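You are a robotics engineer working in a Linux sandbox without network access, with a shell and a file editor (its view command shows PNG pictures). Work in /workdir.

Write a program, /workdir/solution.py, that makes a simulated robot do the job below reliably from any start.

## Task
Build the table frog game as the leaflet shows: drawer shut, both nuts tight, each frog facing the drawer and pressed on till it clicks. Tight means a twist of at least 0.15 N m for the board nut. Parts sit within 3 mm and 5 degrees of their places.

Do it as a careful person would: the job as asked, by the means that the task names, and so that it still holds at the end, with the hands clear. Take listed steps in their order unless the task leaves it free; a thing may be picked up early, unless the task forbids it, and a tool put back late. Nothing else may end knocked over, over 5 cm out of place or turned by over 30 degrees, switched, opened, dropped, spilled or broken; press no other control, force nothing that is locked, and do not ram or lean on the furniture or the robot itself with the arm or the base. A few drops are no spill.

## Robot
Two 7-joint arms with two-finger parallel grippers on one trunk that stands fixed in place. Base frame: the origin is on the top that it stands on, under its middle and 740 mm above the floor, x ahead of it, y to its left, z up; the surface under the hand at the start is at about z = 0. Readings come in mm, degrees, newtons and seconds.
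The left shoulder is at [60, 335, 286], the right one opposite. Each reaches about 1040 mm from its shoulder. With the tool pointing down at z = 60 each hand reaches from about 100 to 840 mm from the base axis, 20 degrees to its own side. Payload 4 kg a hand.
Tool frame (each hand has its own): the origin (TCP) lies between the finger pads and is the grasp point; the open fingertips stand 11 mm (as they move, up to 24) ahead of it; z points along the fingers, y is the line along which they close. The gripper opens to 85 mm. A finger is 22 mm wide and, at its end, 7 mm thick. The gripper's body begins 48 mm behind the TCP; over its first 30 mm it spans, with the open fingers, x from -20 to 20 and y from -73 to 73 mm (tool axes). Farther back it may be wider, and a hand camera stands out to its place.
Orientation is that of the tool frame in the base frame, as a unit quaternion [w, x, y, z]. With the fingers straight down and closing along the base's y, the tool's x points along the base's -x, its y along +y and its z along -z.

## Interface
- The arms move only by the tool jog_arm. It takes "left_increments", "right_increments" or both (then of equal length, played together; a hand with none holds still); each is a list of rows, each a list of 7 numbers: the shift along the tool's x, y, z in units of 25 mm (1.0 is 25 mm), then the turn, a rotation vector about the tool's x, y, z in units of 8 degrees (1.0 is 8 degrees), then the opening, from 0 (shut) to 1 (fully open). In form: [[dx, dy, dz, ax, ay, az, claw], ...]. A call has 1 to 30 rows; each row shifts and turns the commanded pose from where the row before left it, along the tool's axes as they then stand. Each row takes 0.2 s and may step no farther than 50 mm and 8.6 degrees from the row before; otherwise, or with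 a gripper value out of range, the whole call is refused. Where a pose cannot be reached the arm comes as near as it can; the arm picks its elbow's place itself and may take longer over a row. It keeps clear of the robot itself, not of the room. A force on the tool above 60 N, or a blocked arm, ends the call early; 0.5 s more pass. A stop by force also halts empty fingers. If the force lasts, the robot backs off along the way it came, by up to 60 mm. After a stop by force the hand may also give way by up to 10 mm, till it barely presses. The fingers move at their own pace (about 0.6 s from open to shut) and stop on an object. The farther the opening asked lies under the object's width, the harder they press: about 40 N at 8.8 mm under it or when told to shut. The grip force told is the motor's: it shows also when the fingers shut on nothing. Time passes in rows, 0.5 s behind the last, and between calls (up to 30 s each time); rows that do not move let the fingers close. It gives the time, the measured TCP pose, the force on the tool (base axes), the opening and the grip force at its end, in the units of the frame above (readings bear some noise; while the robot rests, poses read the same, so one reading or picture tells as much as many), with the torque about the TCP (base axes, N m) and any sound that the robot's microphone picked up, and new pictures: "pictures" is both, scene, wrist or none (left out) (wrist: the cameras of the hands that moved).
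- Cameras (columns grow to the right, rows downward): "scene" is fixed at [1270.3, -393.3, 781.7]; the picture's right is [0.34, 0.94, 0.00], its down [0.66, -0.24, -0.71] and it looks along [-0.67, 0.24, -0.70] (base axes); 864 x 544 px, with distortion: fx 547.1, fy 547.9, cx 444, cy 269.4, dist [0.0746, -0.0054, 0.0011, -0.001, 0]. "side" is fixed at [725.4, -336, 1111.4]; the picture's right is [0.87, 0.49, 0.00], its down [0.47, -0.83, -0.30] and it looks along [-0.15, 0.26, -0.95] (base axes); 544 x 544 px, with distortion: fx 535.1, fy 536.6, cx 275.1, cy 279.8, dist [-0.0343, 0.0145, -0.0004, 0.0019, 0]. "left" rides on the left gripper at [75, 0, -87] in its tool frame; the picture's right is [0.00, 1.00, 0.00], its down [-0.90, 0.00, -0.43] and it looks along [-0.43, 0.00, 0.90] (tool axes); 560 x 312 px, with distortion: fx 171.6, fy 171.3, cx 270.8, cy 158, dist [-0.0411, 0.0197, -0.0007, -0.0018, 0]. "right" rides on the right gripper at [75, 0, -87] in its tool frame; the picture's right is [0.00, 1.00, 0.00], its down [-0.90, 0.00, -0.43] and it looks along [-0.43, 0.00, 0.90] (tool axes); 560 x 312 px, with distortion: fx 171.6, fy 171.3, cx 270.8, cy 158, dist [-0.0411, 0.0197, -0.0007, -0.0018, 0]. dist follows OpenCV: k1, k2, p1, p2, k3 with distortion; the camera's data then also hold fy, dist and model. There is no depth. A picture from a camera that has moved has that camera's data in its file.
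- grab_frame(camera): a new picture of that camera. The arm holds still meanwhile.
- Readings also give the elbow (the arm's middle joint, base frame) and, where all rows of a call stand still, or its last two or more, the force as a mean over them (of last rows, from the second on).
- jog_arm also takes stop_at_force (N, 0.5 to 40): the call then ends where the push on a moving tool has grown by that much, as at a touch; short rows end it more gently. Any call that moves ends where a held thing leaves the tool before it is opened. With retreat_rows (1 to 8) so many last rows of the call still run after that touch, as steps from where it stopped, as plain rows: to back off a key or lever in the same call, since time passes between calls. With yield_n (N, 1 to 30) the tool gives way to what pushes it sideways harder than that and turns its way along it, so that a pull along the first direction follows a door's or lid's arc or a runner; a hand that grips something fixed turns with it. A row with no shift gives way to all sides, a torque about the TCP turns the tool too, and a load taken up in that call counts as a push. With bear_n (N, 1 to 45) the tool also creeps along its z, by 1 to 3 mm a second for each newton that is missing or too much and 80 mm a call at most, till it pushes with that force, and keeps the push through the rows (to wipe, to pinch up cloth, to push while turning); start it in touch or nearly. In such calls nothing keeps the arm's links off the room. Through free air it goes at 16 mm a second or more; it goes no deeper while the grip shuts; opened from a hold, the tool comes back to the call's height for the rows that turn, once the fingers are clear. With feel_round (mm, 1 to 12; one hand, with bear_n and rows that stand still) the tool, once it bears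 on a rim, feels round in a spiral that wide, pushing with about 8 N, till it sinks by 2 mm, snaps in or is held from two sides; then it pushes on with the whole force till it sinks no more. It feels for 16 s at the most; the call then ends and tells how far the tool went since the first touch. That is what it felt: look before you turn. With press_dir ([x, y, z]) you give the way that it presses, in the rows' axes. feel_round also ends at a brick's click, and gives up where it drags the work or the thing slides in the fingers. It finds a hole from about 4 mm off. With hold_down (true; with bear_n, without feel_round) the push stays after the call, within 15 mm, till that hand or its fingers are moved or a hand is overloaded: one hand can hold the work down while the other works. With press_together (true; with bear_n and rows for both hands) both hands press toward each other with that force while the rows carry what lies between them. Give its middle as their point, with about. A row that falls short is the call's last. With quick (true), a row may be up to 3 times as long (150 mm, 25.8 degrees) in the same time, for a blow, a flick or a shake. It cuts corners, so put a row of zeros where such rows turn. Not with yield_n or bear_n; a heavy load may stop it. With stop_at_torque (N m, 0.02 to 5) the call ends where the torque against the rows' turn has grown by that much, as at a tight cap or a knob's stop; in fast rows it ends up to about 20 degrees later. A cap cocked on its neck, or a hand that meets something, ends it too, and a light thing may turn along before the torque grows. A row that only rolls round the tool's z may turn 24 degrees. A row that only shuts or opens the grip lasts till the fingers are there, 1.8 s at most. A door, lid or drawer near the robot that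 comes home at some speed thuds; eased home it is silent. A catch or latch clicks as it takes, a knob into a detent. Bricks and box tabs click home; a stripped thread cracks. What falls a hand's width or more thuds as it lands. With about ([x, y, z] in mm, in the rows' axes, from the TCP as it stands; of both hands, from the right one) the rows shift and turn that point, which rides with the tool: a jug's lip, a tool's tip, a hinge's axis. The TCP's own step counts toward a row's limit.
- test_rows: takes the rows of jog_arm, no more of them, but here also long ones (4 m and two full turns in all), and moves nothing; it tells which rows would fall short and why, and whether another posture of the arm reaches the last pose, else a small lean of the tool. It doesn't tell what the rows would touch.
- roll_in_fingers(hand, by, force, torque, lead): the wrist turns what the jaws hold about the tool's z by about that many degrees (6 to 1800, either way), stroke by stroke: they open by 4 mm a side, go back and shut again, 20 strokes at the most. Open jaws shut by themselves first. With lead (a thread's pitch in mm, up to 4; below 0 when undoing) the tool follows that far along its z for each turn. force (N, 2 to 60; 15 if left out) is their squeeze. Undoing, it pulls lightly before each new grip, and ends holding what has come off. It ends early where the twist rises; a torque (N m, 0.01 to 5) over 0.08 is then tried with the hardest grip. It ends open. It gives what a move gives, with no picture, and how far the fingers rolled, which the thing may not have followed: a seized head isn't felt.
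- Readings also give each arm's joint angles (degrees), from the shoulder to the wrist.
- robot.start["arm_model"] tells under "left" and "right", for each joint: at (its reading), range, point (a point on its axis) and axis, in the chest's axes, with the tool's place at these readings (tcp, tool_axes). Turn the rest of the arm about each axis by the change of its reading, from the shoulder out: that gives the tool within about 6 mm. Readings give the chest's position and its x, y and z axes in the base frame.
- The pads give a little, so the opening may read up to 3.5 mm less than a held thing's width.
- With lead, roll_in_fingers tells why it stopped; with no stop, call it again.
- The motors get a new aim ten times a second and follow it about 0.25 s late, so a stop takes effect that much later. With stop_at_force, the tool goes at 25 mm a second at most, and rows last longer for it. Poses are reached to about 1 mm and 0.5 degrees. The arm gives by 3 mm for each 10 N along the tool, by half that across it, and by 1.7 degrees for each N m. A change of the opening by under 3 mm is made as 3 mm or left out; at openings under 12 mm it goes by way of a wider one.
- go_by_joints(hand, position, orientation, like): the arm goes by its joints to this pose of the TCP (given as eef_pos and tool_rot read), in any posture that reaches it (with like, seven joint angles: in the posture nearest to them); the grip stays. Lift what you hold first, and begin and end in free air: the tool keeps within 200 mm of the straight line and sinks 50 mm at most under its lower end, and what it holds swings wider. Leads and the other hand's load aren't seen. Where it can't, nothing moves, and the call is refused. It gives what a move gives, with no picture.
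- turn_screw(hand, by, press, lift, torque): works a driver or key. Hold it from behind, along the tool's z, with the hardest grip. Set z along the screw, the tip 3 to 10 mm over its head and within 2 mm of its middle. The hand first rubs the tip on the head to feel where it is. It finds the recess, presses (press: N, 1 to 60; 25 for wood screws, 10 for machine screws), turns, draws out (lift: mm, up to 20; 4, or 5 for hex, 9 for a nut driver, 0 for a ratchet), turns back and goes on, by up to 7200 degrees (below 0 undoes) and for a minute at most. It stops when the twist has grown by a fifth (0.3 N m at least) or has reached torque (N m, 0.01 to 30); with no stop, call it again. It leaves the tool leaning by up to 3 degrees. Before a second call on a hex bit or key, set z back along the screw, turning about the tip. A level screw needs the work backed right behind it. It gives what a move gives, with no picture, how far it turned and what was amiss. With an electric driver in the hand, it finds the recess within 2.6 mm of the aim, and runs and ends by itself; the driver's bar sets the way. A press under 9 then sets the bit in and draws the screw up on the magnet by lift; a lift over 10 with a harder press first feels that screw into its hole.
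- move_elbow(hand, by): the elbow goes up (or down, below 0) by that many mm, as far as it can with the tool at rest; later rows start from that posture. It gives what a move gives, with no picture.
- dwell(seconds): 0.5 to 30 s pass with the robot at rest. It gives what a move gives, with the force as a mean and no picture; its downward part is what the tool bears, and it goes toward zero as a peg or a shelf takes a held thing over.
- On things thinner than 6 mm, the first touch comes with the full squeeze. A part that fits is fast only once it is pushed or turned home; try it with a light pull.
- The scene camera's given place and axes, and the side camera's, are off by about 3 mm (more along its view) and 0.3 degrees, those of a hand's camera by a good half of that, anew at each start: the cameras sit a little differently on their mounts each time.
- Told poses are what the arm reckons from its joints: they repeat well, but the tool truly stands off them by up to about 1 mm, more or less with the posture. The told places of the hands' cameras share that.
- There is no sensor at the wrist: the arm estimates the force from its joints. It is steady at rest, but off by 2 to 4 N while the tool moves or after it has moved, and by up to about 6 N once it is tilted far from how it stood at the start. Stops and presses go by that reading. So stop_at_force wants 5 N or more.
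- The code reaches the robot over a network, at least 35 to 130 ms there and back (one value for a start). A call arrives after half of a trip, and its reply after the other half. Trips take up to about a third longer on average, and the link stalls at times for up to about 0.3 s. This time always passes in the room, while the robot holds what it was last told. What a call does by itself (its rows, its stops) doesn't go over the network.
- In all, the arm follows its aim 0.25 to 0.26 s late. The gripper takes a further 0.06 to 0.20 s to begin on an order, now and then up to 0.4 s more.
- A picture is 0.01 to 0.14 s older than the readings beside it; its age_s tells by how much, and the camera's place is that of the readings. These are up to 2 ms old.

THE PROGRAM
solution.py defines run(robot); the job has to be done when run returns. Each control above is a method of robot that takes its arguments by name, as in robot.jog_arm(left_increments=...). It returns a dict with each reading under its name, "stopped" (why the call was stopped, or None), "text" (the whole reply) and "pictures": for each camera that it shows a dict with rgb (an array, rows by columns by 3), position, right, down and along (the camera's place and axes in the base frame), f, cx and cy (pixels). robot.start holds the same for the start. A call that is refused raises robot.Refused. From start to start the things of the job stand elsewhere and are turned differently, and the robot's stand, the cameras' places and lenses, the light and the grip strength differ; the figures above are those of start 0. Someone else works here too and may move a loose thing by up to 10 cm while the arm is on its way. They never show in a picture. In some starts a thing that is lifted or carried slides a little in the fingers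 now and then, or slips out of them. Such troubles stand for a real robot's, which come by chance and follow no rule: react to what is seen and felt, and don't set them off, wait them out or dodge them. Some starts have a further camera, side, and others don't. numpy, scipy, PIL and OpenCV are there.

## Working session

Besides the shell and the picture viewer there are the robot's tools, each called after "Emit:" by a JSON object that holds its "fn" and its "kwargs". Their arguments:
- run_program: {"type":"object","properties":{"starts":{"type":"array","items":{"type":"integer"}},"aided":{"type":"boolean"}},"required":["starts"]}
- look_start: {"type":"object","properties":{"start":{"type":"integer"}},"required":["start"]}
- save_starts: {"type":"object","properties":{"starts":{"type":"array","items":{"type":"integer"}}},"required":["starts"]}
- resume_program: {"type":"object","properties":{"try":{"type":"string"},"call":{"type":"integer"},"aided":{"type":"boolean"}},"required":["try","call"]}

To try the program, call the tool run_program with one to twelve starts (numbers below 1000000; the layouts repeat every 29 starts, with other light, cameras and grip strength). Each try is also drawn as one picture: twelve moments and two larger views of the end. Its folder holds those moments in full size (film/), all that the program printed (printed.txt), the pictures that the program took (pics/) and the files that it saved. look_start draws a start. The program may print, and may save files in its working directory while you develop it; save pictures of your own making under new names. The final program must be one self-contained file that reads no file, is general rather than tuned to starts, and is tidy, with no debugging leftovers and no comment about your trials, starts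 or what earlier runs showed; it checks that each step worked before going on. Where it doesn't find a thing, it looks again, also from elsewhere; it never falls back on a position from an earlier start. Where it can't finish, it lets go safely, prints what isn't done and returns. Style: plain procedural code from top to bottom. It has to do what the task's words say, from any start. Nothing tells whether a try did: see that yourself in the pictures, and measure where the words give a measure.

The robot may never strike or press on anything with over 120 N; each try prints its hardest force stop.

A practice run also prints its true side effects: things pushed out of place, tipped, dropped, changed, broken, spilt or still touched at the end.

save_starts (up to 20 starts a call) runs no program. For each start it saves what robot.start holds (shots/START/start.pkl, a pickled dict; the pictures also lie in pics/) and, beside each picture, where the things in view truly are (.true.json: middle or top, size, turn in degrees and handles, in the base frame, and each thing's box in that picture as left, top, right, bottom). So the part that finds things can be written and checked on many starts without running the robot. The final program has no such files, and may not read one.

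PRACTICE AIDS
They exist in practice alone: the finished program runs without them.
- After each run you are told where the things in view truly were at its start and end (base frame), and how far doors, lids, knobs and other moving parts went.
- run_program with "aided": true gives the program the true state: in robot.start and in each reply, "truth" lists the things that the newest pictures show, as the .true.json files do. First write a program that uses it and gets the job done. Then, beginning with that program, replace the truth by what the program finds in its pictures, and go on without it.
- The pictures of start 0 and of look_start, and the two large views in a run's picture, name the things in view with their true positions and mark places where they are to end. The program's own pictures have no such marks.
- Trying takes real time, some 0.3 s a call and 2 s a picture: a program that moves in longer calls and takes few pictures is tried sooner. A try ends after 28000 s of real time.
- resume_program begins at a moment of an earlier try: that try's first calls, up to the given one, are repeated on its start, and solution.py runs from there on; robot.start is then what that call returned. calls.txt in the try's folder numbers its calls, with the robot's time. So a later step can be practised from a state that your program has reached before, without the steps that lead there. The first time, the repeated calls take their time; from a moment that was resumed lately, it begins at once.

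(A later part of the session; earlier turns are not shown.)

```bash
cd /workdir && wc -l dev/*.py tools/*.py && cat dev/a_math.py dev/b_kin.py
```

```text
   84 dev/a_math.py
   93 dev/b_kin.py
  145 dev/c_parts.py
  117 dev/c_shapes.py
  140 dev/d_edges.py
  200 dev/e_space.py
   99 dev/f_move.py
   70 dev/g_see.py
  268 dev/h_find.py
  239 dev/i_handle.py
   62 dev/j_job.py
   26 dev/t0.py
   21 dev/t1.py
    6 dev/t2.py
    7 dev/t3.py
    7 dev/t4.py
   55 dev/x_dbg.py
    7 tools/build.py
   31 tools/cam.py
   27 tools/layouts.py
   34 tools/lib.py
   43 tools/meas.py
   17 tools/mont.py
    8 tools/show.py
   14 tools/vw.py
 1820 total
from functools import lru_cache

import cv2
import numpy as np
from scipy import fft, ndimage
from scipy.sparse.csgraph import dijkstra
from scipy.spatial.transform import Rotation

HANDS = ("left", "right")
UP = np.array([0.0, 0.0, 1.0])
S = {}  # what the program knows: the last readings, the places of things, what the hands hold


# ---------------------------------------------------------------- poses (4 x 4, mm and degrees)

def unit(v):
    v = np.asarray(v, float)
    return v / np.maximum(np.linalg.norm(v, axis=-1, keepdims=True), 1e-9)


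def shift(x=0.0, y=0.0, z=0.0):
    T = np.eye(4)
    T[:3, 3] = x, y, z
    return T


def turn(axis, degrees):
    T = np.eye(4)
    axis = np.eye(3)["xyz".index(axis)] if isinstance(axis, str) else unit(axis)
    T[:3, :3] = Rotation.from_rotvec(axis * np.radians(degrees)).as_matrix()
    return T


def flat(x, y, yaw, z=0.0):
    return shift(x, y, z) @ turn("z", yaw)


def inv(T):
    return np.linalg.inv(T)


def apply(T, points):
    return np.asarray(points, float) @ T[:3, :3].T + T[:3, 3]


def yaw_of(T):
    return float(np.degrees(np.arctan2(T[1, 0], T[0, 0])))


def wrap(degrees):
    return (degrees + 180.0) % 360.0 - 180.0


def rotvec(T):
    return np.degrees(Rotation.from_matrix(T[:3, :3]).as_rotvec())


def gap(A, B):
    """Distance and angle between two poses."""
    return float(np.linalg.norm(A[:3, 3] - B[:3, 3])), float(np.linalg.norm(rotvec(inv(A) @ B)))


def nudge(v):
    """The pose made of a shift v[:3] and a rotation vector v[3:]."""
    T = shift(*v[:3])
    T[:3, :3] = Rotation.from_rotvec(np.radians(v[3:])).as_matrix()
    return T


def blend(A, B, share):
    T = A @ nudge([0, 0, 0, *(rotvec(inv(A) @ B) * share)])
    T[:3, 3] = A[:3, 3] + (B[:3, 3] - A[:3, 3]) * share
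    return T


def raised(T, height):
    return shift(0, 0, height) @ T


def backed(T, distance):
    return T @ shift(0, 0, -distance)


DOWN = turn("y", 180)  # fingers down, closing along y, the camera toward -x


# ---------------------------------------------------------------- the arms

def read_arm(model, chest):
    """Joint points and axes of an arm at zero angles, in the base frame."""
    points = np.array(model["point"] + [model["tcp"]], float)
    axes = unit(model["axis"] + model["tool_axes"])
    for i, angle in enumerate(model["at"]):
        R = turn(axes[i], -angle)[:3, :3]
        points[i + 1:] = (points[i + 1:] - points[i]) @ R.T + points[i]
        axes[i + 1:] = axes[i + 1:] @ R.T
    return {"points": points + chest, "axes": np.round(axes[:7]), "tool": np.round(axes[7:]).T,
            "range": np.array(model["range"], float)}


def spin(axis, radians):
    K = np.cross(np.eye(3), axis)
    return np.eye(3) + np.sin(radians)[:, None, None] * K + (1 - np.cos(radians))[:, None, None] * (K @ K)


def forward(hand, Q):
    """For each row of joint angles: the joints' points, their axes and the tool's pose."""
    arm = S["arm"][hand]
    Q = np.radians(np.atleast_2d(Q))
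    R = np.tile(np.eye(3), (len(Q), 1, 1))
    points, axes = [np.tile(arm["points"][0], (len(Q), 1))], []
    for i in range(7):
        axes.append(R @ arm["axes"][i])
        R = R @ spin(arm["axes"][i], Q[:, i])
        points.append(points[-1] + R @ (arm["points"][i + 1] - arm["points"][i]))
    T = np.tile(np.eye(4), (len(Q), 1, 1))
    T[:, :3, :3], T[:, :3, 3] = R @ arm["tool"], points[-1]
    return np.stack(points, 1), np.stack(axes, 1), T


def follow(hand, Q, T, rounds=4):
    """Moves each row of joint angles, by as little as will do, to its tool pose; tells which arrived."""
    Q = np.array(np.atleast_2d(Q), float)
    for i in range(rounds + 1):
        points, axes, now = forward(hand, Q)
        miss = np.concatenate([(T[..., :3, 3] - now[:, :3, 3]) / 300, Rotation.from_matrix(
            T[..., :3, :3] @ now[:, :3, :3].transpose(0, 2, 1)).as_rotvec()], 1)
        if i < rounds:
            J = np.concatenate([np.cross(axes, points[:, 7:] - points[:, :7]) / 300, axes], 2)
            step = J @ np.linalg.solve(J.transpose(0, 2, 1) @ J + 1e-4 * np.eye(6), miss[..., None])
            Q += np.clip(np.degrees(step[..., 0]), -25, 25)
    return Q, np.linalg.norm(miss, axis=1) < 0.003


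def joint_room(hand, Q):
    """Degrees left to the nearest joint limit; a stretched elbow counts as a limit."""
    low, high = S["arm"][hand]["range"].T
    return np.minimum(Q - low - [0, 0, 0, 6, 0, 0, 0], high - Q).min(-1)


def zyz(R, flip):
    first = np.arctan2(flip * R[:, 1, 2], flip * R[:, 0, 2])
    last = np.arctan2(flip * R[:, 2, 1], -flip * R[:, 2, 0])
    return np.degrees(np.stack([first, flip * np.arccos(np.clip(R[:, 2, 2], -1, 1)), last], 1))


def postures(hand, poses, swivels=(0, -15, 15, -30, 30, -50, 50, -70, 70)):
    """Postures that reach the tool poses, as the poses' indices and the joint angles."""
    arm = S["arm"][hand]
    poses = np.reshape(poses, (-1, 4, 4))
    shoulder = arm["points"][1]
    upper, fore, tool = np.diff(arm["points"][[1, 3, 5, 7], 2])
    reach = poses[:, :3, 3] - tool * poses[:, :3, 2] - shoulder
    far = np.linalg.norm(reach, axis=1)
    index = np.repeat(np.flatnonzero((far < upper + fore - 1) & (far > 230)), len(swivels))
    if not len(index):
        return index, np.zeros((0, 7))
    swivel = np.radians(np.resize(swivels, len(index)))[:, None]
    reach, far = reach[index], far[index, None]
    n = reach / far
    u = unit(UP - n * n[:, 2:])
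    along = (far ** 2 + upper ** 2 - fore ** 2) / (2 * far)
    elbow = along * n + np.sqrt(upper ** 2 - along ** 2) * (np.cos(swivel) * u + np.sin(swivel) * np.cross(n, u))
    z1, z2 = unit(elbow), unit(reach - elbow)
    y = unit(np.cross(z1, z2))
    bend = np.degrees(np.arccos(np.sum(z1 * z2, 1)))[:, None]
    wrist = np.stack([np.cross(y, z2), y, z2], 1) @ poses[index, :3, :3] @ arm["tool"].T
    Q = np.concatenate([np.hstack([zyz(np.stack([np.cross(y, z1), y, z1], 2), a), bend, zyz(wrist, b)])
                        for a in (1, -1) for b in (1, -1)]) * arm["axes"].sum(1)
    index = np.tile(index, 4)
    keep = joint_room(hand, Q) > 0
    if not keep.any():
        return index[keep], Q[keep]
    index = index[keep]
    Q, arrived = follow(hand, Q[keep], poses[index], 3)
    keep = arrived & (joint_room(hand, Q) > 2)
    return index[keep], Q[keep]
```

```bash
cd /workdir && cat dev/c_shapes.py dev/c_parts.py
```

```text
# ---------------------------------------------------------------- shapes

def block(x0, x1, y0, y1, z0, z1, radius=0.0):
    """A solid, as its frame, its half sizes and the radius by which it is padded all round."""
    return shift((x0 + x1) / 2, (y0 + y1) / 2, (z0 + z1) / 2), np.abs([x1 - x0, y1 - y0, z1 - z0]) / 2, radius


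def rod(a, b, radius):
    way = np.subtract(b, a)
    frame = shift(*np.add(a, b) / 2) @ turn("z", np.degrees(np.arctan2(way[1], way[0])))
    frame = frame @ turn("y", np.degrees(np.arctan2(np.hypot(*way[:2]), way[2])))
    return frame, np.array([0, 0, np.linalg.norm(way) / 2]), radius


def placed(T, blocks):
    return [(T @ frame, half, radius) for frame, half, radius in blocks]


def line(a, b, radius=0.0, pitch=4.0):
    """Outline rows (point, direction, facing, radius) along an edge or, with a radius, a rod's two sides."""
    a, b = np.array(a, float), np.array(b, float)
    count = max(2, int(np.linalg.norm(b - a) / pitch))
    points = a + (b - a) * ((np.arange(count) + 0.5) / count)[:, None]
    return np.array([[*p, *unit(b - a), 0, 0, 0, r] for p in points for r in {radius, -radius}])


def ring(x, y, z, radius, count=24, facing=None):
    """Outline rows round a level circle; facing: (outward, upward) of the side from which it shows."""
    angle = np.arange(count) * 2 * np.pi / count
    c, s, one = np.cos(angle), np.sin(angle), np.ones(count)
    out, upward = facing or (0, 0)
    return np.column_stack([x + radius * c, y + radius * s, z * one, -s, c, 0 * one,
                            out * c, out * s, upward * one, 0 * one])


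def loop(x0, x1, y0, y1, z, pitch=4.0):
    corners = [(x0, y0, z), (x1, y0, z), (x1, y1, z), (x0, y1, z)]
    return np.concatenate([line(corners[i - 1], corners[i], pitch=pitch) for i in range(4)])


def uprights(x0, x1, y0, y1, z0, z1, pitch=4.0):
    return np.concatenate([line((x, y, z0), (x, y, z1), pitch=pitch) for x in (x0, x1) for y in (y0, y1)])


def cage(x0, x1, y0, y1, z0, z1, pitch=4.0):
    return np.concatenate([loop(x0, x1, y0, y1, z0, pitch), loop(x0, x1, y0, y1, z1, pitch),
                           uprights(x0, x1, y0, y1, z0, z1, pitch)])


def moved_outline(T, rows):
    return np.column_stack([apply(T, rows[:, :3]), rows[:, 3:6] @ T[:3, :3].T, rows[:, 6:9] @ T[:3, :3].T, rows[:, 9]])


def fingertip(opening):
    """How far the fingertips stand ahead of the TCP."""
    return float(np.sqrt(57.5 ** 2 - (opening / 2 - 5.7) ** 2) - 33)


def link(a, b, half_width, radius):
    """A bar of a finger's linkage, between two (y, z) points of the tool's frame."""
    way = np.subtract(b, a)
    frame = shift(0, *np.add(a, b) / 2) @ turn("x", np.degrees(np.arctan2(way[1], way[0])))
    return frame, np.array([half_width - radius, np.linalg.norm(way) / 2, 0]), radius


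def finger_blocks(opening):
    """Both fingers in the tool's frame: the pads and their linkages."""
    y, tip = opening / 2, fingertip(opening)
    swing = np.arccos((y - 5.7) / 57.5) - np.radians(49.9)
    knuckle = 30.6 + 31.5 * np.cos(swing) + 4.1 * np.sin(swing), -83.5 + 31.5 * np.sin(swing) - 4.1 * np.cos(swing)
    finger = [block(-11, 11, y, y + 7.5, tip - 38, tip), link((y + 7.5, tip - 42), (y + 25.5, tip - 51), 14, 6),
              link((y + 25.5, tip - 51), knuckle, 14, 6), link(knuckle, (30.6, -83.5), 14, 7),
              link((13.2, -77.5), (y + 7.5, tip - 44.5), 19.5, 6)]
    return finger + placed(turn("z", 180), finger)


@lru_cache(64)
def hand_blocks(opening):
    """The hand in the tool's frame: fingers, palm, body, the boxes on both sides of it and the wrist."""
    return finger_blocks(opening) + [
        block(-20, 20, -28, 28, -100, -48), rod((0, 0, -125), (0, 0, -310), 42), block(-52, -30, -21, 21, -124, -81),
        block(30, 94, -15, 15, -120, -84), block(30, 82, -45, 45, -175, -138)]


UNKNOWN, GREY, WHITE, RED, BROWN, WOOD, BRASS, GREEN, BLUE, PAPER, PRINT = range(11)


def painted(colour, points):
    return np.column_stack([points, np.full(len(points), colour)])


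def coat(colour, blocks, pitch):
    """Points (x, y, z, colour) all over the blocks' faces."""
    points = []
    for frame, half, _ in blocks:
        grid = np.stack(np.meshgrid(*(np.linspace(-1, 1, int(2 * h / pitch) + 2) for h in half)), -1).reshape(-1, 3)
        points.append(apply(frame, grid[np.abs(grid).max(1) == 1] * half))
    return painted(colour, np.concatenate(points))


def coat_round(colour, shape, pitch, drum=False):
    """Points (x, y, z, colour) all over the image of the unit ball, or of the unit drum, under a 4 x 4 map."""
    size = np.linalg.norm(shape[:3, :3], axis=0).max()
    points = unit(coat(colour, [block(-size, size, -size, size, -size, size)], pitch * 1.3)[:, :3])
    if drum:
        points /= np.maximum(np.hypot(points[:, 0], points[:, 1]), np.abs(points[:, 2]))[:, None]
    return painted(colour, apply(shape, points))


def moved_skin(T, skin):
    return np.column_stack([apply(T, skin[:, :3]), skin[:, 3]])


def egg(x, y, z, a, b, c, tilt=0.0):
    return shift(x, y, z) @ turn("x", tilt) @ np.diag([a, b, c, 1.0])


# ---------------------------------------------------------------- the parts
# Each has its origin in the middle of its foot, x along its width and its front toward -y.

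SIDES = (-1, 1)


def grips(point, width, closing, leans, gape=16.0, roll=0.0, cost=0.0, final=True):
    """Grips with the pads' ends round a point, closing along the part's y turned by closing degrees."""
    return [{"pose": shift(*point) @ turn("z", closing) @ turn("y", roll) @ turn("z", half) @ DOWN @ turn("y", lean)
             @ shift(0, 0, 9 - fingertip(width)), "width": width, "gape": min(85, width + gape), "final": final,
             "cost": cost + 0.1 * abs(lean) + 0.004 * lean ** 2} for half in (0, 180) for lean in leans]


def part(outline, blocks, skin, cell, **more):
    """A part's edges, solids and coloured surface; cell is the grain with which it is searched for."""
    skin = np.concatenate(skin)
    return {"outline": np.concatenate(outline), "blocks": blocks, "skin": skin, "cell": cell, "rests": [np.eye(4)],
            "middle": (skin[:, :3].min(0) + skin[:, :3].max(0)) / 2, "symmetry": 360, **more}


def cabinet_model():
    outline = [line((-95, -75, 62), (95, -75, 62)), line((-81, -63, 62), (81, -63, 62)), loop(-95, 95, 51, 75, 80),
               line((-81, -75, 52), (81, -75, 52)), line((-81, -63, 52), (81, -63, 52)), line((-95, -75, 12), (95, -75, 12)),
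               loop(-90.6, 90.6, 58.5, 67.5, 80), loop(-95, 95, -75, 75, 0, 8), uprights(-95, 95, -75, 75, 0, 62)]
    blocks = [block(-95, 95, -75, -63, 52, 62), block(-95, 95, 51, 75, 0, 80), block(-95, 95, -75, 75, 0, 12)]
    for s in SIDES:
        outline += [line((95 * s, -75, 62), (95 * s, 51, 62)), line((81 * s, -63, 62), (81 * s, 51, 62)),
                    line((81 * s, -75, 12), (81 * s, -75, 52)), line((81 * s, -75, 12), (81 * s, 51, 12), pitch=8),
                    line((88 * s, -42, 63), (88 * s, -42, 75), 3, 3), line((95 * s, 51, 62), (95 * s, 51, 80))]
        blocks += [block(81 * s, 95 * s, -75, 75, 0, 62), block(85.5 * s, 90.5 * s, -44.5, -39.5, 62, 76)]
    skin = [coat(GREEN, blocks, 4.5), coat(BROWN, [block(-78, 78, -72, 48, 12.1, 12.1)], 3)]
    return part(outline, blocks, skin, 8, grips=grips((0, 63, 68), 24, 0, (0, -15, 15, -30, 30)))


def drawer_model():
    outline = [cage(-88, 88, -58, -50, 0, 38), line((-80, 76, 36), (80, 76, 36)), line((-80, 76, 0), (80, 76, 0), pitch=8),
               loop(-73.4, 73.4, -35.3, 69.3, 36), line((0, -76, 19), (0, -66, 19), 8.7, 3)]
    blocks = [block(-88, 88, -58, -50, 0, 38), block(-80, 80, -50, -35.3, 0, 36), block(-80, 80, 69.3, 76, 0, 36),
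              block(-80, 80, -50, 76, 0, 5), block(-8, 8, -76, -58, 11, 27)]
    leans = (0, -20, 20, -35, 35, -50, 50)
    held = []
    for s in SIDES:
        outline += [line((80 * s, -50, 36), (80 * s, 76, 36)), line((80 * s, 76, 0), (80 * s, 76, 36)),
                    line((80 * s, -50, 0), (80 * s, 76, 0), pitch=8)]
        outline += [loop(a * s, b * s, c, d, 34, 3) for a, b in ((18.5, 22.6), (29.5, 33.5)) for c, d in ((-35.3, -29.3), (63.3, 69.3))]
        blocks += [block(73.4 * s, 80 * s, -50, 76, 0, 36)]
        held += grips((26 * s, -43.65, 23), 28.7, 0, leans) + grips((26 * s, 69.65, 23), 12.7, 0, leans, cost=2, final=False)
        held += [grip for y in (0, 30) for grip in grips((76.7 * s, y, 23), 6.6, 90, leans, 20, cost=2 + y / 10, final=False)]
    return part(outline, blocks, [coat(RED, blocks[:1], 3), coat(WOOD, blocks[1:], 4)], 7, grips=held)


def board_model():
    outline = [cage(-95, 95, -62.5, 62.5, 0, 8), ring(0, -27.5, 8, 17), ring(0, -27.5, 8, 12.5)]
    outline += [line((x, 32.5, 9), (x, 32.5, 14), 3, 2) for x in (-60, 0, 60)]
    blocks = [block(-95, 95, -62.5, 62.5, 0, 8)] + [block(x - 2.5, x + 2.5, 30, 35, 8, 15) for x in (-60, 0, 60)]
    held = grips((0, -27.5, 23), 52, 90, (0, -15, 15, -30, 30, -42, 42))
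    for s in SIDES:
        outline += [ring(88 * s, -29.5, 8, 3.5, 12), ring(52 * s, -23.5, 8, 15), ring(52 * s, -23.5, 8, 10.5),
                    loop(18 * s, 26 * s, -39.5, -32.3, 37), loop(18 * s, 26 * s, -22.7, -15.5, 37),
                    uprights(18 * s, 26 * s, -39.5, -15.5, 8, 37)]
        blocks += [block(18 * s, 26 * s, -39.5, -15.5, 8, 37)]
        held += grips((22 * s, -27.5, 23), 24, 0, (0, -15, 15, -30, 30), cost=8)
    skin = [coat(WHITE, blocks[:1], 3.5), coat(BLUE, blocks[4:], 3)]
    skin += [coat_round(BROWN, egg(x, y, 8.1, r, r, 0.05), 2, True) for x, y, r in ((0, -27.5, 17), (52, -23.5, 15), (-52, -23.5, 15))]
    return part(outline, blocks, skin, 6, grips=held)


def holder_model():
    rails = [(y + s * half, y + s * (half + 6)) for y, half in ((-50, 3.5), (0, 3.5), (50, 4.7)) for s in SIDES]
    blocks = [block(-60, 60, -70, 70, 0, 10)] + [block(-60, 60, *rail, 10, 22) for rail in rails]
    return part([cage(-60, 60, -70, 70, 0, 10)] + [loop(-60, 60, *rail, 22, 6) for rail in rails], blocks, [coat(BROWN, blocks, 3.5)], 6)


def divider_model():
    leans = (0, -15, 15, -30, 30)
    rolled = [{**grip, "pose": shift(0, 0, 27) @ turn("x", roll) @ shift(0, 0, -27) @ grip["pose"]}
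              for grip in grips((0, 0, 32), 6, 0, (0,), 10, cost=10) for roll in (-13, 13)]
    blocks = [block(-51.5, 51.5, -3, 3, 0, 31)]
    return part([cage(-51.5, 51.5, -3, 3, 0, 31, 3)], blocks, [coat(BRASS, blocks, 2)], 4, symmetry=180,
                grips=grips((0, 0, 25), 6, 0, leans, 12) + rolled)


def backboard_model():
    blocks = [block(-90, 90, -4, 4, 0, 128)]
    return part([cage(-90, 90, -4, 4, 0, 128)], blocks, [coat(BLUE, blocks, 3)], 7, grips=grips((0, 0, 112), 8, 0, (0, -15, 15, -30, 30)))


def wheel_model():
    """The wheel lies on two of its four blades."""
    blades = [shift(0, 0, 12.7) @ turn("x", angle) for angle in (45, 135)]
    outline = [moved_outline(T, cage(-16, 16, -16, 16, -2, 2, 3)) for T in blades]
    outline += [line((17 * s, 0, 12.7), (28 * s, 0, 12.7), 3, 2) for s in SIDES]
    outline += [moved_outline(shift(0, 0, 12.7) @ turn("y", 90 * s), ring(0, 0, 29, 3, 10, (-1, 0))) for s in SIDES]
    blocks = [b for T in blades for b in placed(T, [block(-16, 16, -16, 16, -2, 2)])] + [block(-29, 29, -2.5, 2.5, 10.2, 15.2)]
    return part(outline, blocks, [coat(RED, blocks[:2], 1.2)], 2, symmetry=180,
                grips=grips((0, 0, 11.5), 25.4, 0, (0,)) + grips((0, 0, 15), 58, 90, (0, -15, 15, -30, 30), cost=2))


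def nut_model():
    outline = [ring(0, 0, 13, 12.8), ring(0, 0, 13, 3, 12), line((0, 0, 1), (0, 0, 12), 12.8, 2), ring(0, 0, 0, 12.8, 24, (1, 0))]
    upright = [grip for closing in range(0, 180, 30) for grip in grips((0, 0, 12), 25.5, closing, (0,))]
    leaning = [grip for closing in range(0, 180, 30) for grip in grips((0, 0, 14), 25.5, closing, (-20, 20, -35, 35), final=False)]
    return part(outline, [block(-9, 9, -9, 9, 4, 9, 4)], [coat_round(BRASS, egg(0, 0, 6.5, 12.8, 12.8, 6.5), 0.9, True)], 2,
                symmetry=10, grips=upright + leaning)


def frog_model(radius):
    """On its round foot: the tongue, the body and both jaws, then haunches, eyes, pupils and forelegs."""
    eggs = [egg(0, -11, 26.1, 12.2, 8.1, 6.6), egg(0, 4.1, 12.5, 18, 18.4, 16.1), egg(0, -11.8, 19, 16.2, 14.6, 4.6),
            egg(0, -6.1, 33.7, 16.4, 15.9, 5.5, -35.3)]
    for s in SIDES:
        eggs += [egg(16.2 * s, 6, 7.1, 4.6, 11.5, 8.2), egg(9.7 * s, -3.4, 38.8, 4.5, 4.5, 4.5),
                 egg(10.9 * s, -7.4, 41.1, 2, 2, 2), egg(10.8 * s, -12, 7.8, 3.7, 3.7, 8.9)]
    scale = radius / 23
    eggs = [egg(0, 0, 6, radius, radius, 6)] + [egg(0, 0, 12, scale, scale, scale) @ e for e in eggs]
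    outline = [ring(0, 0, z, radius, 32, facing) for z, facing in ((0, (1, 0)), (0, (0, -1)), (12, (1, 0)), (12, (0, 1)))]
    outline += [line((0, 0, 1), (0, 0, 11), radius, 2), ring(0, 0, 0, 3.2, 10, (0, -1))]
    side = 0.55 * radius
    blocks = [block(-side, side, -side, side, 0.45 * radius, 0.45 * radius, 0.45 * radius),
              block(-9 * scale, 9 * scale, -17 * scale, 12 * scale, 12, 12 + 35 * scale, 9 * scale)]
    skin = [coat_round(RED if i == 1 else BRASS, e, 1.3 * scale, i == 0) for i, e in enumerate(eggs)]
    lying = [shift(0, 0, radius * 0.977 + 2.6) @ turn("x", 102.3) @ turn("z", 105 * s) for s in SIDES]
    held = [grip for closing in (90, 75, 105) for grip in grips((0, 0, 11.5), 2 * radius, closing, (0,), 9, cost=abs(closing - 90) / 3)]
    held += grips((0, 0, 14), 2 * radius, 90, (-15, 15, -28, 28), 9, cost=5)
    for s in SIDES:
        for out, z, roll in ((2, 15.8, 45), (2, 15.8, 57), (3, 8, 80), (3, 8, 102), (3, 8, 124)):
            held += grips(apply(turn("z", -15 * s), (out * s, 0, z)), 2 * radius, -15 * s, (0,), 18, roll * s, final=False)
    return part(outline, blocks, skin, 2.7 * scale, eggs=eggs, rests=[np.eye(4)] + lying, grips=held)


def leaflet_model():
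    """A card that leans back over its foot; its print is a grid of pictures."""
    sheet = shift(0, -96, 2) @ turn("x", -30)
    pictures = [(x, 0, z) for x in (-154, -51, 51, 154) for z in (129, 219)] + [(-103, 0, 49), (103, 0, 49)]
    paper = [(x, 0, z) for x in (-198, -103, 0, 103, 198) for z in (85, 129, 174, 219, 260)] + [(x, 0, 49) for x in (-180, -35, 35, 180)]
    return part([moved_outline(sheet @ turn("x", 90), loop(-210, 210, 0, 304, 0, 8))],
                placed(sheet, [block(-210, 210, 0, 2, 0, 304)]) + [block(-210, 210, -96, 97, 0, 3)],
                [painted(PRINT, apply(sheet, pictures * 2)), painted(PAPER, apply(sheet, paper))], 12)


KINDS = {"cabinet": cabinet_model(), "drawer": drawer_model(), "board": board_model(), "holder": holder_model(),
         "divider": divider_model(), "backboard": backboard_model(), "wheel": wheel_model(), "nut": nut_model(),
         "big frog": frog_model(23), "small frog": frog_model(16), "leaflet": leaflet_model()}
```

```bash
cd /workdir && cat dev/d_edges.py dev/e_space.py
```

```text
# ---------------------------------------------------------------- pictures and outlines

def project(view, points):
    """Pixels and depths of points given in the base frame."""
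    p = (points - view["pose"][:3, 3]) @ view["pose"][:3, :3]
    depth = p[..., 2]
    x, y = p[..., 0] / np.maximum(depth, 1), p[..., 1] / np.maximum(depth, 1)
    k1, k2, p1, p2, k3 = view["dist"]
    r2 = np.minimum(x * x + y * y, 6.0)
    k = 1 + r2 * (k1 + r2 * (k2 + r2 * k3))
    u = x * k + 2 * p1 * x * y + p2 * (r2 + 2 * x * x)
    v = y * k + p1 * (r2 + 2 * y * y) + 2 * p2 * x * y
    K = view["K"]
    return np.stack([K[0, 0] * u + K[0, 2], K[1, 1] * v + K[1, 2]], -1), depth


def in_picture(view, pixels, depth, border=2):
    rows, columns = view["rgb"].shape[:2]
    return ((depth > 20) & (pixels[..., 0] > border) & (pixels[..., 0] < columns - 1 - border)
            & (pixels[..., 1] > border) & (pixels[..., 1] < rows - 1 - border))


def on_level(view, pixels, z):
    """Where the rays through these pixels meet the level z."""
    pixels = np.reshape(pixels, (-1, 1, 2)).astype(float)
    xy = cv2.undistortPointsIter(pixels, view["K"], view["dist"], None, None, (3, 20, 1e-4))[:, 0]
    rays = np.column_stack([xy, np.ones(len(xy))]) @ view["pose"][:3, :3].T
    eye = view["pose"][:3, 3]
    return eye + rays * ((z - eye[2]) / np.minimum(rays[:, 2], -1e-3))[:, None]


def sample(image, pixels):
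    grid = np.reshape(pixels, (pixels.shape[0], -1, 2)).astype(np.float32)
    values = cv2.remap(image, grid, None, cv2.INTER_LINEAR, borderMode=cv2.BORDER_REPLICATE)
    return values.reshape(pixels.shape[:-1] + image.shape[2:])


def hidden(eye, points, blocks, grow=-0.3):
    """Which of the points lie behind one of the blocks, seen from the eye."""
    covered = np.zeros(len(points), bool)
    if not len(blocks) or not len(points):
        return covered
    frames, half, radius = map(np.array, zip(*blocks))
    half = half + radius[:, None] + grow
    centres, rays = frames[:, :3, 3] - eye, points - eye
    along = np.clip(rays @ centres.T / np.sum(rays ** 2, 1)[:, None], 0, 1)
    apart = np.sum(centres ** 2, 1) - 2 * along * (rays @ centres.T) + along ** 2 * np.sum(rays ** 2, 1)[:, None]
    p, b = np.nonzero(apart < np.sum(half ** 2, 1))
    start = np.einsum("bi,bij->bj", -centres, frames[:, :3, :3])[b]
    way = np.einsum("pi,pij->pj", rays[p], frames[b, :3, :3]) + 1e-7
    first, second = (-half[b] - start) / way, (half[b] - start) / way
    enter, leave = np.minimum(first, second).max(1), np.maximum(first, second).min(1)
    covered[p[(enter < leave) & (enter < 1) & (leave > 0)]] = True
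    return covered


def rim(egg, eye):
    """Outline rows round an ellipsoid (the unit ball's image under a 4 x 4 map) as the eye sees it."""
    eye = apply(inv(egg), eye)
    u = unit(np.cross(eye, [0.3, 0.5, 0.81]))
    circle = ring(0, 0, 0, 1, int(8 + np.linalg.norm(egg[:3, :3])))[:, :6].reshape(-1, 2, 3)[..., :2] @ [u, np.cross(unit(eye), u)]
    points = apply(egg, eye / (eye @ eye) + circle[:, 0] * np.sqrt(max(0, 1 - 1 / (eye @ eye))))
    return np.column_stack([points, unit(circle[:, 1] @ egg[:3, :3].T), np.zeros((len(points), 4))])


def behind_eggs(eye, points, eggs):
    covered = np.zeros(len(points), bool)
    for back in map(inv, eggs):
        start, way = apply(back, eye), (points - eye) @ back[:3, :3].T
        nearest = np.minimum(-(way @ start) / np.sum(way ** 2, 1), 1)
        covered |= np.linalg.norm(start + nearest[:, None] * way, axis=1) < 0.98
    return covered


def visible_outline(view, part, T, screens=()):
    """The outline's points that the view shows, with their directions, in the part's own frame."""
    eye = apply(inv(T), view["pose"][:3, 3])
    rows = np.concatenate([part["outline"]] + [rim(egg, eye) for egg in part.get("eggs", [])[1:]])
    points, along, facing, radius = np.split(rows, [3, 6, 9], 1)
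    points = points + radius * unit(np.cross(along, points - eye))
    seen = (np.sum(facing * (eye - points), 1) >= 0) & in_picture(view, *project(view, apply(T, points)), 4)
    seen[seen] = ~(behind_eggs(eye, points[seen], part["eggs"]) if "eggs" in part else hidden(eye, points[seen], part["blocks"]))
    seen[seen] = ~hidden(view["pose"][:3, 3], apply(T, points[seen]), view["screens"] + list(screens), 1.5)
    return points[seen], along[seen]


def find_edges(view, points, along, reach):
    """For outline points: the picture's normal, the nearby edge's pixel and that edge's contrast."""
    pixels = project(view, points)[0]
    tangent = unit(project(view, points + along)[0] - pixels)
    normal = tangent[:, ::-1] * [1, -1]
    steps = np.arange(-reach - 1, reach + 1.01, 0.5)
    grid = (pixels[:, None, None] + steps[:, None, None] * normal[:, None, None]
            + np.array([-1.2, 0, 1.2])[:, None] * tangent[:, None, None])
    profile = sample(view["soft"], grid).mean(2)
    slope = np.linalg.norm(profile[:, 2:] - profile[:, :-2], axis=2)
    before, middle, after = slope[:, :-2], slope[:, 1:-1], slope[:, 2:]
    contrast = middle / (profile[:, 2:-2].max(2) + 40)
    peaks = (middle >= before) & (middle > after)
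    score = peaks * np.sqrt(np.minimum(contrast, 0.3)) * np.exp(-(steps[2:-2] / reach) ** 2 * 0.7)
    pick = np.arange(len(points)), score.argmax(1)
    bow = np.maximum(2 * middle - before - after, 1e-6)
    offset = steps[2:-2][pick[1]] + 0.25 * np.clip((after - before) / bow, -1, 1)[pick]
    return normal, pixels + offset[:, None] * normal, (contrast * peaks)[pick]


def fit_outline(shots, spreads, reaches=(8, 5, 3, 2, 1.5)):
    """Fits numbers, each expected to be 0 give or take its spread, so that outlines lie on edges.

    A shot is (view, part, place, screens); place(numbers) is the part's pose. Returns the numbers and the
    share of the visible outline that lies on an edge."""
    spreads = np.array(spreads, float)
    x = np.zeros(len(spreads))
    share = 0.0
    for i, reach in enumerate(np.repeat(reaches, 2)):
        if i % 2 == 0:
            outlines = [visible_outline(view, part, place(x), screens) for view, part, place, screens in shots]
        rows, misses, weights = [], [], []
        for (view, _, place, _), (points, along) in zip(shots, outlines):
            if len(points) < 4:
                continue
            T = place(x)
            normal, target, contrast = find_edges(view, apply(T, points), along @ T[:3, :3].T, reach)
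            pixels = project(view, apply(T, points))[0]
            moved = [project(view, apply(place(x + 0.05 * e), points))[0] for e in np.eye(len(x))]
            rows.append(np.sum((np.array(moved) - pixels) * normal, 2).T / 0.05)
            misses.append(np.sum((target - pixels) * normal, 1))
            weights.append(np.clip((contrast - 0.03) / 0.07, 0, 1))
        if sum(map(len, misses)) < 12:
            return x, 0.0
        J, miss, weight = np.concatenate(rows), np.concatenate(misses), np.concatenate(weights)
        step = np.zeros(len(x))
        for width in (0.6 * reach, 0.4 * reach, 0.3 * reach, 0.3 * reach):
            w = weight / (1 + ((miss - J @ step) / width) ** 2) ** 2 / max(width, 0.5) ** 2 * 0.2
            step = np.linalg.solve(J.T @ (J * w[:, None]) + np.diag(spreads ** -2), J.T @ (w * miss) - x / spreads ** 2)
        x = x + step
        share = float(np.mean((np.abs(miss - J @ step) < 0.8) & (weight > 0.3)))
    return x, share


# ---------------------------------------------------------------- where things are, and the room between them

POST = [block(0, 0, 0, 0, -50, 25, 52), block(-102, 90, -27, 27, 66, 118), rod((8, 0, 100), (-160, 0, 736), 20)]
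TABLE = block(-2000, 2000, -2000, 2000, -100, 0)
UNSEEN = block(150, 2000, -2000, 2000, -100, 275)  # anything may stand in here until the table has been looked over


def tool(hand):
    w, x, y, z = S["now"][hand + "_tool_rot"]
    T = shift(*(S["bias"][hand] + S["now"][hand + "_eef_pos"]))
    T[:3, :3] = Rotation.from_quat([x, y, z, w]).as_matrix()
    return T


def joints(hand):
    return np.array(S["now"][hand + "_joint angles"], float)


def opening_of(hand):
    return float(np.clip(S["now"][hand + "_gripper_width"], 0, 85))


def other(hand):
    return HANDS[hand == "left"]


def kind_of(name):
    return KINDS[S["things"][name]["kind"]]


def pose_of(name):
    """A thing's or a hand's pose in the base frame. A thing's own pose is kept relative to what bears it."""
    if name is None:
        return np.eye(4)
    if name in HANDS:
        return tool(name)
    return pose_of(S["things"][name]["on"]) @ S["things"][name]["pose"]


def put(name, T, on=None):
    S["things"][name].update(on=on, pose=inv(pose_of(on)) @ T)


def rides(name, bearer):
    return name == bearer or (name in S["things"] and rides(S["things"][name]["on"], bearer))


def held_by(hand):
    return next((name for name, thing in S["things"].items() if thing["on"] == hand), None)


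def blocks_on(bearer):
    """The solids of a thing and of all that it bears, or of what a hand holds, in the bearer's frame."""
    back = inv(pose_of(bearer))
    return [b for name in S["things"] if rides(name, bearer) for b in placed(back @ pose_of(name), kind_of(name)["blocks"])]


def thing_blocks(*without):
    return [b for name in S["things"] if not any(rides(name, w) for w in without)
            for b in placed(pose_of(name), kind_of(name)["blocks"])]


def column(hand):
    x, y, z = S["arm"][hand]["points"][1]
    return rod((x, y, 0), (x, y, z), 56)


def arm_blocks(hand, q):
    points, _, T = forward(hand, q)
    return [rod(points[0, 1], points[0, 3], 58), rod(points[0, 3], points[0, 5], 52)] + placed(T[0], hand_blocks(85))


def robot_blocks(hand):
    """What of the robot is in a hand's way: the post and the other arm."""
    return POST + [column(other(hand))] + arm_blocks(other(hand), joints(other(hand)))


def clearance(poses, moving, still, horizon=40.0):
    """For each pose of the moving solids, how far they keep from the still ones at least (up to the horizon)."""
    poses = np.reshape(poses, (-1, 4, 4))
    room = np.full(len(poses), horizon)
    if not len(moving) or not len(still):
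        return room
    (frames, half, radius), (still_frames, still_half, still_radius) = ([*map(np.array, zip(*b))] for b in (moving, still))
    frames = poses[:, None] @ frames
    offset = (frames[:, :, :3, 3] @ still_frames[:, :3, :3].transpose(1, 0, 2).reshape(3, -1)).reshape(len(poses), len(half), -1, 3)
    offset -= (still_frames[:, None, :3, 3] @ still_frames[:, :3, :3])[:, 0]
    outside = np.maximum(np.abs(offset) - still_half, 0)
    span = (np.linalg.norm(half, axis=1) + radius)[:, None] + still_radius + horizon
    i, a, b = np.nonzero(np.einsum("...i,...i", outside, outside) < span ** 2)
    # The gap of two boxes is at least their gap along any axis: try their faces, their edges and the nearest way.
    R = still_frames[b, :3, :3].transpose(0, 2, 1) @ frames[i, a, :3, :3]
    centre, half, still_half = offset[i, a, b], half[a], still_half[b]
    point = centre
    for _ in range(3):
        local = np.einsum("pi,pij->pj", np.clip(point, -still_half, still_half) - centre, R)
        point = centre + np.einsum("pij,pj->pi", R, np.clip(local, -half, half))
    edges = R.transpose(0, 2, 1)
    axes = unit(np.concatenate([np.broadcast_to(np.eye(3), R.shape), edges, *(np.cross(e, edges) for e in np.eye(3)),
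                                (point - np.clip(point, -still_half, still_half))[:, None]], 1))
    gaps = np.abs(axes @ centre[..., None]) - np.abs(axes) @ still_half[..., None] - np.abs(axes @ R) @ half[..., None]
    gaps = np.where(np.abs(axes).sum(2) > 0.9, gaps[..., 0], -1e3)
    np.minimum.at(room, i, gaps.max(1) - radius[a] - still_radius[b])
    return room


def arm_clearance(hand, Q, still):
    """How far the upper arm and the forearm keep from the solids, and the hand from its own upper arm."""
    points, axes, T = forward(hand, Q)
    room = np.full(len(T), np.inf)
    for joint, radius, solids in ((1, 62, still), (3, 58, still + [column(hand)])):
        frames = np.tile(np.eye(4), (len(T), 1, 1))
        z = unit(points[:, joint + 2] - points[:, joint])
        x = unit(np.cross(axes[:, joint], z))
        frames[:, :3] = np.stack([x, np.cross(z, x), z, points[:, joint]], 2)
        length = np.linalg.norm(points[0, joint + 2] - points[0, joint])
        room = np.minimum(room, clearance(frames, [rod((0, 0, 0), (0, 0, length), radius)], solids))
        if joint == 1:
            own = clearance(inv(frames) @ T, hand_blocks(85)[10:], [rod((0, 0, 0), (0, 0, length), radius)])
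            room = np.minimum(room, own)
    return room


def posture_cost(hand, Q):
    """Low for an elbow that stands high, a wrist that isn't turned over and joints far from their limits."""
    elbow = forward(hand, Q)[0][:, 3]
    return (np.maximum(0, 25 - joint_room(hand, Q)) + 0.06 * (700 - elbow[:, 2]) + 0.06 * np.abs(Q[:, [2, 4]]).sum(1)
            + 0.05 * np.maximum(0, np.abs(elbow[:, 1]) - 450) + 0.02 * np.abs(Q - joints(hand)).max(1))


def postures_for(hand, paths, still):
    """For each path (a few tool poses), the best posture at its last pose from which the arm can follow it all.

    Returns the postures and their costs, which are infinite where there is none."""
    paths = np.array(paths)
    best, cost = np.zeros((len(paths), 7)), np.full(len(paths), np.inf)
    index, Q = postures(hand, paths[:, 0])
    worst = np.zeros(len(index))
    for step in range(paths.shape[1]):
        if len(index):
            Q, arrived = follow(hand, Q, paths[index, step], 5 if step else 0)
            room = arm_clearance(hand, Q, still)
            worst = np.maximum(worst, posture_cost(hand, Q) + 0.5 * np.maximum(0, 25 - room))
            keep = arrived & (joint_room(hand, Q) > 3) & (room > 2)
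            index, Q, worst = index[keep], Q[keep], worst[keep]
    for i in np.argsort(-worst):
        best[index[i]], cost[index[i]] = Q[i], worst[i]
    return best, cost


def route(hand, goal):
    """Postures that lead the arm, and what it holds, clear of everything to the goal posture; or None."""
    start = joints(hand)
    still = thing_blocks(hand) + robot_blocks(hand) + [S["ground"]]
    moving = hand_blocks(opening_of(hand)) + blocks_on(hand)
    ends = forward(hand, [start, goal])[2]
    lowest = ends[:, 2, 2].max() + (0.25 if held_by(hand) else 0.6)

    def room(Q):
        T = forward(hand, Q)[2]
        free = np.minimum(clearance(T, moving, still + [column(hand)]), arm_clearance(hand, Q, still) + 10)
        return np.where(T[:, 2, 2] < lowest, free, -100)

    margins = np.minimum(room(np.array([start, goal])) - 3, 25)

    def passable(a, b):
        Q = np.linspace(a, b, int(np.abs(b - a).max() / 1.5) + 2)
        away = np.linalg.norm(forward(hand, Q)[2][:, None, :3, 3] - ends[:, :3, 3], axis=2)
        return np.all(room(Q) > np.minimum((margins + 0.15 * away).min(1), 25))

    nodes = [start, goal]
    random = np.random.default_rng(len(S["things"]))
    for attempt in range(4):
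        for q, T in zip((start, goal), ends):
            lifts = [raised(T, h) @ shift(0, 0, -back) for h, back in ((80, 0), (180, 0), (40, 80), (300, 0))]
            Q, _ = follow(hand, np.tile(q, (4, 1)), np.array(lifts), 6)
            nodes += list(Q + random.normal(0, 10 * attempt, Q.shape))
        mixed = np.array(nodes)[random.integers(len(nodes), size=(2, 40))]
        nodes += list(mixed.mean(0) + random.normal(0, 8 + 8 * attempt, (40, 7)))
        Q = np.array(nodes[2:])
        nodes = nodes[:2] + list(Q[(joint_room(hand, Q) > 4) & (room(Q) > 8)])
        lengths = np.abs(np.array(nodes)[:, None] - nodes).max(2) + 25
        checked = set()
        for _ in range(60):
            before = dijkstra(lengths, indices=1, return_predecessors=True)[1]
            path = [0]
            while before[path[-1]] >= 0:
                path.append(before[path[-1]])
            if path[-1] != 1:
                break
            for a, b in set(zip(path, path[1:])) - checked:
                if not passable(nodes[a], nodes[b]):
                    lengths[a, b] = lengths[b, a] = 0
                    break
                checked.add((a, b))
            else:
                return [nodes[i] for i in path[1:]]
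    return None
```

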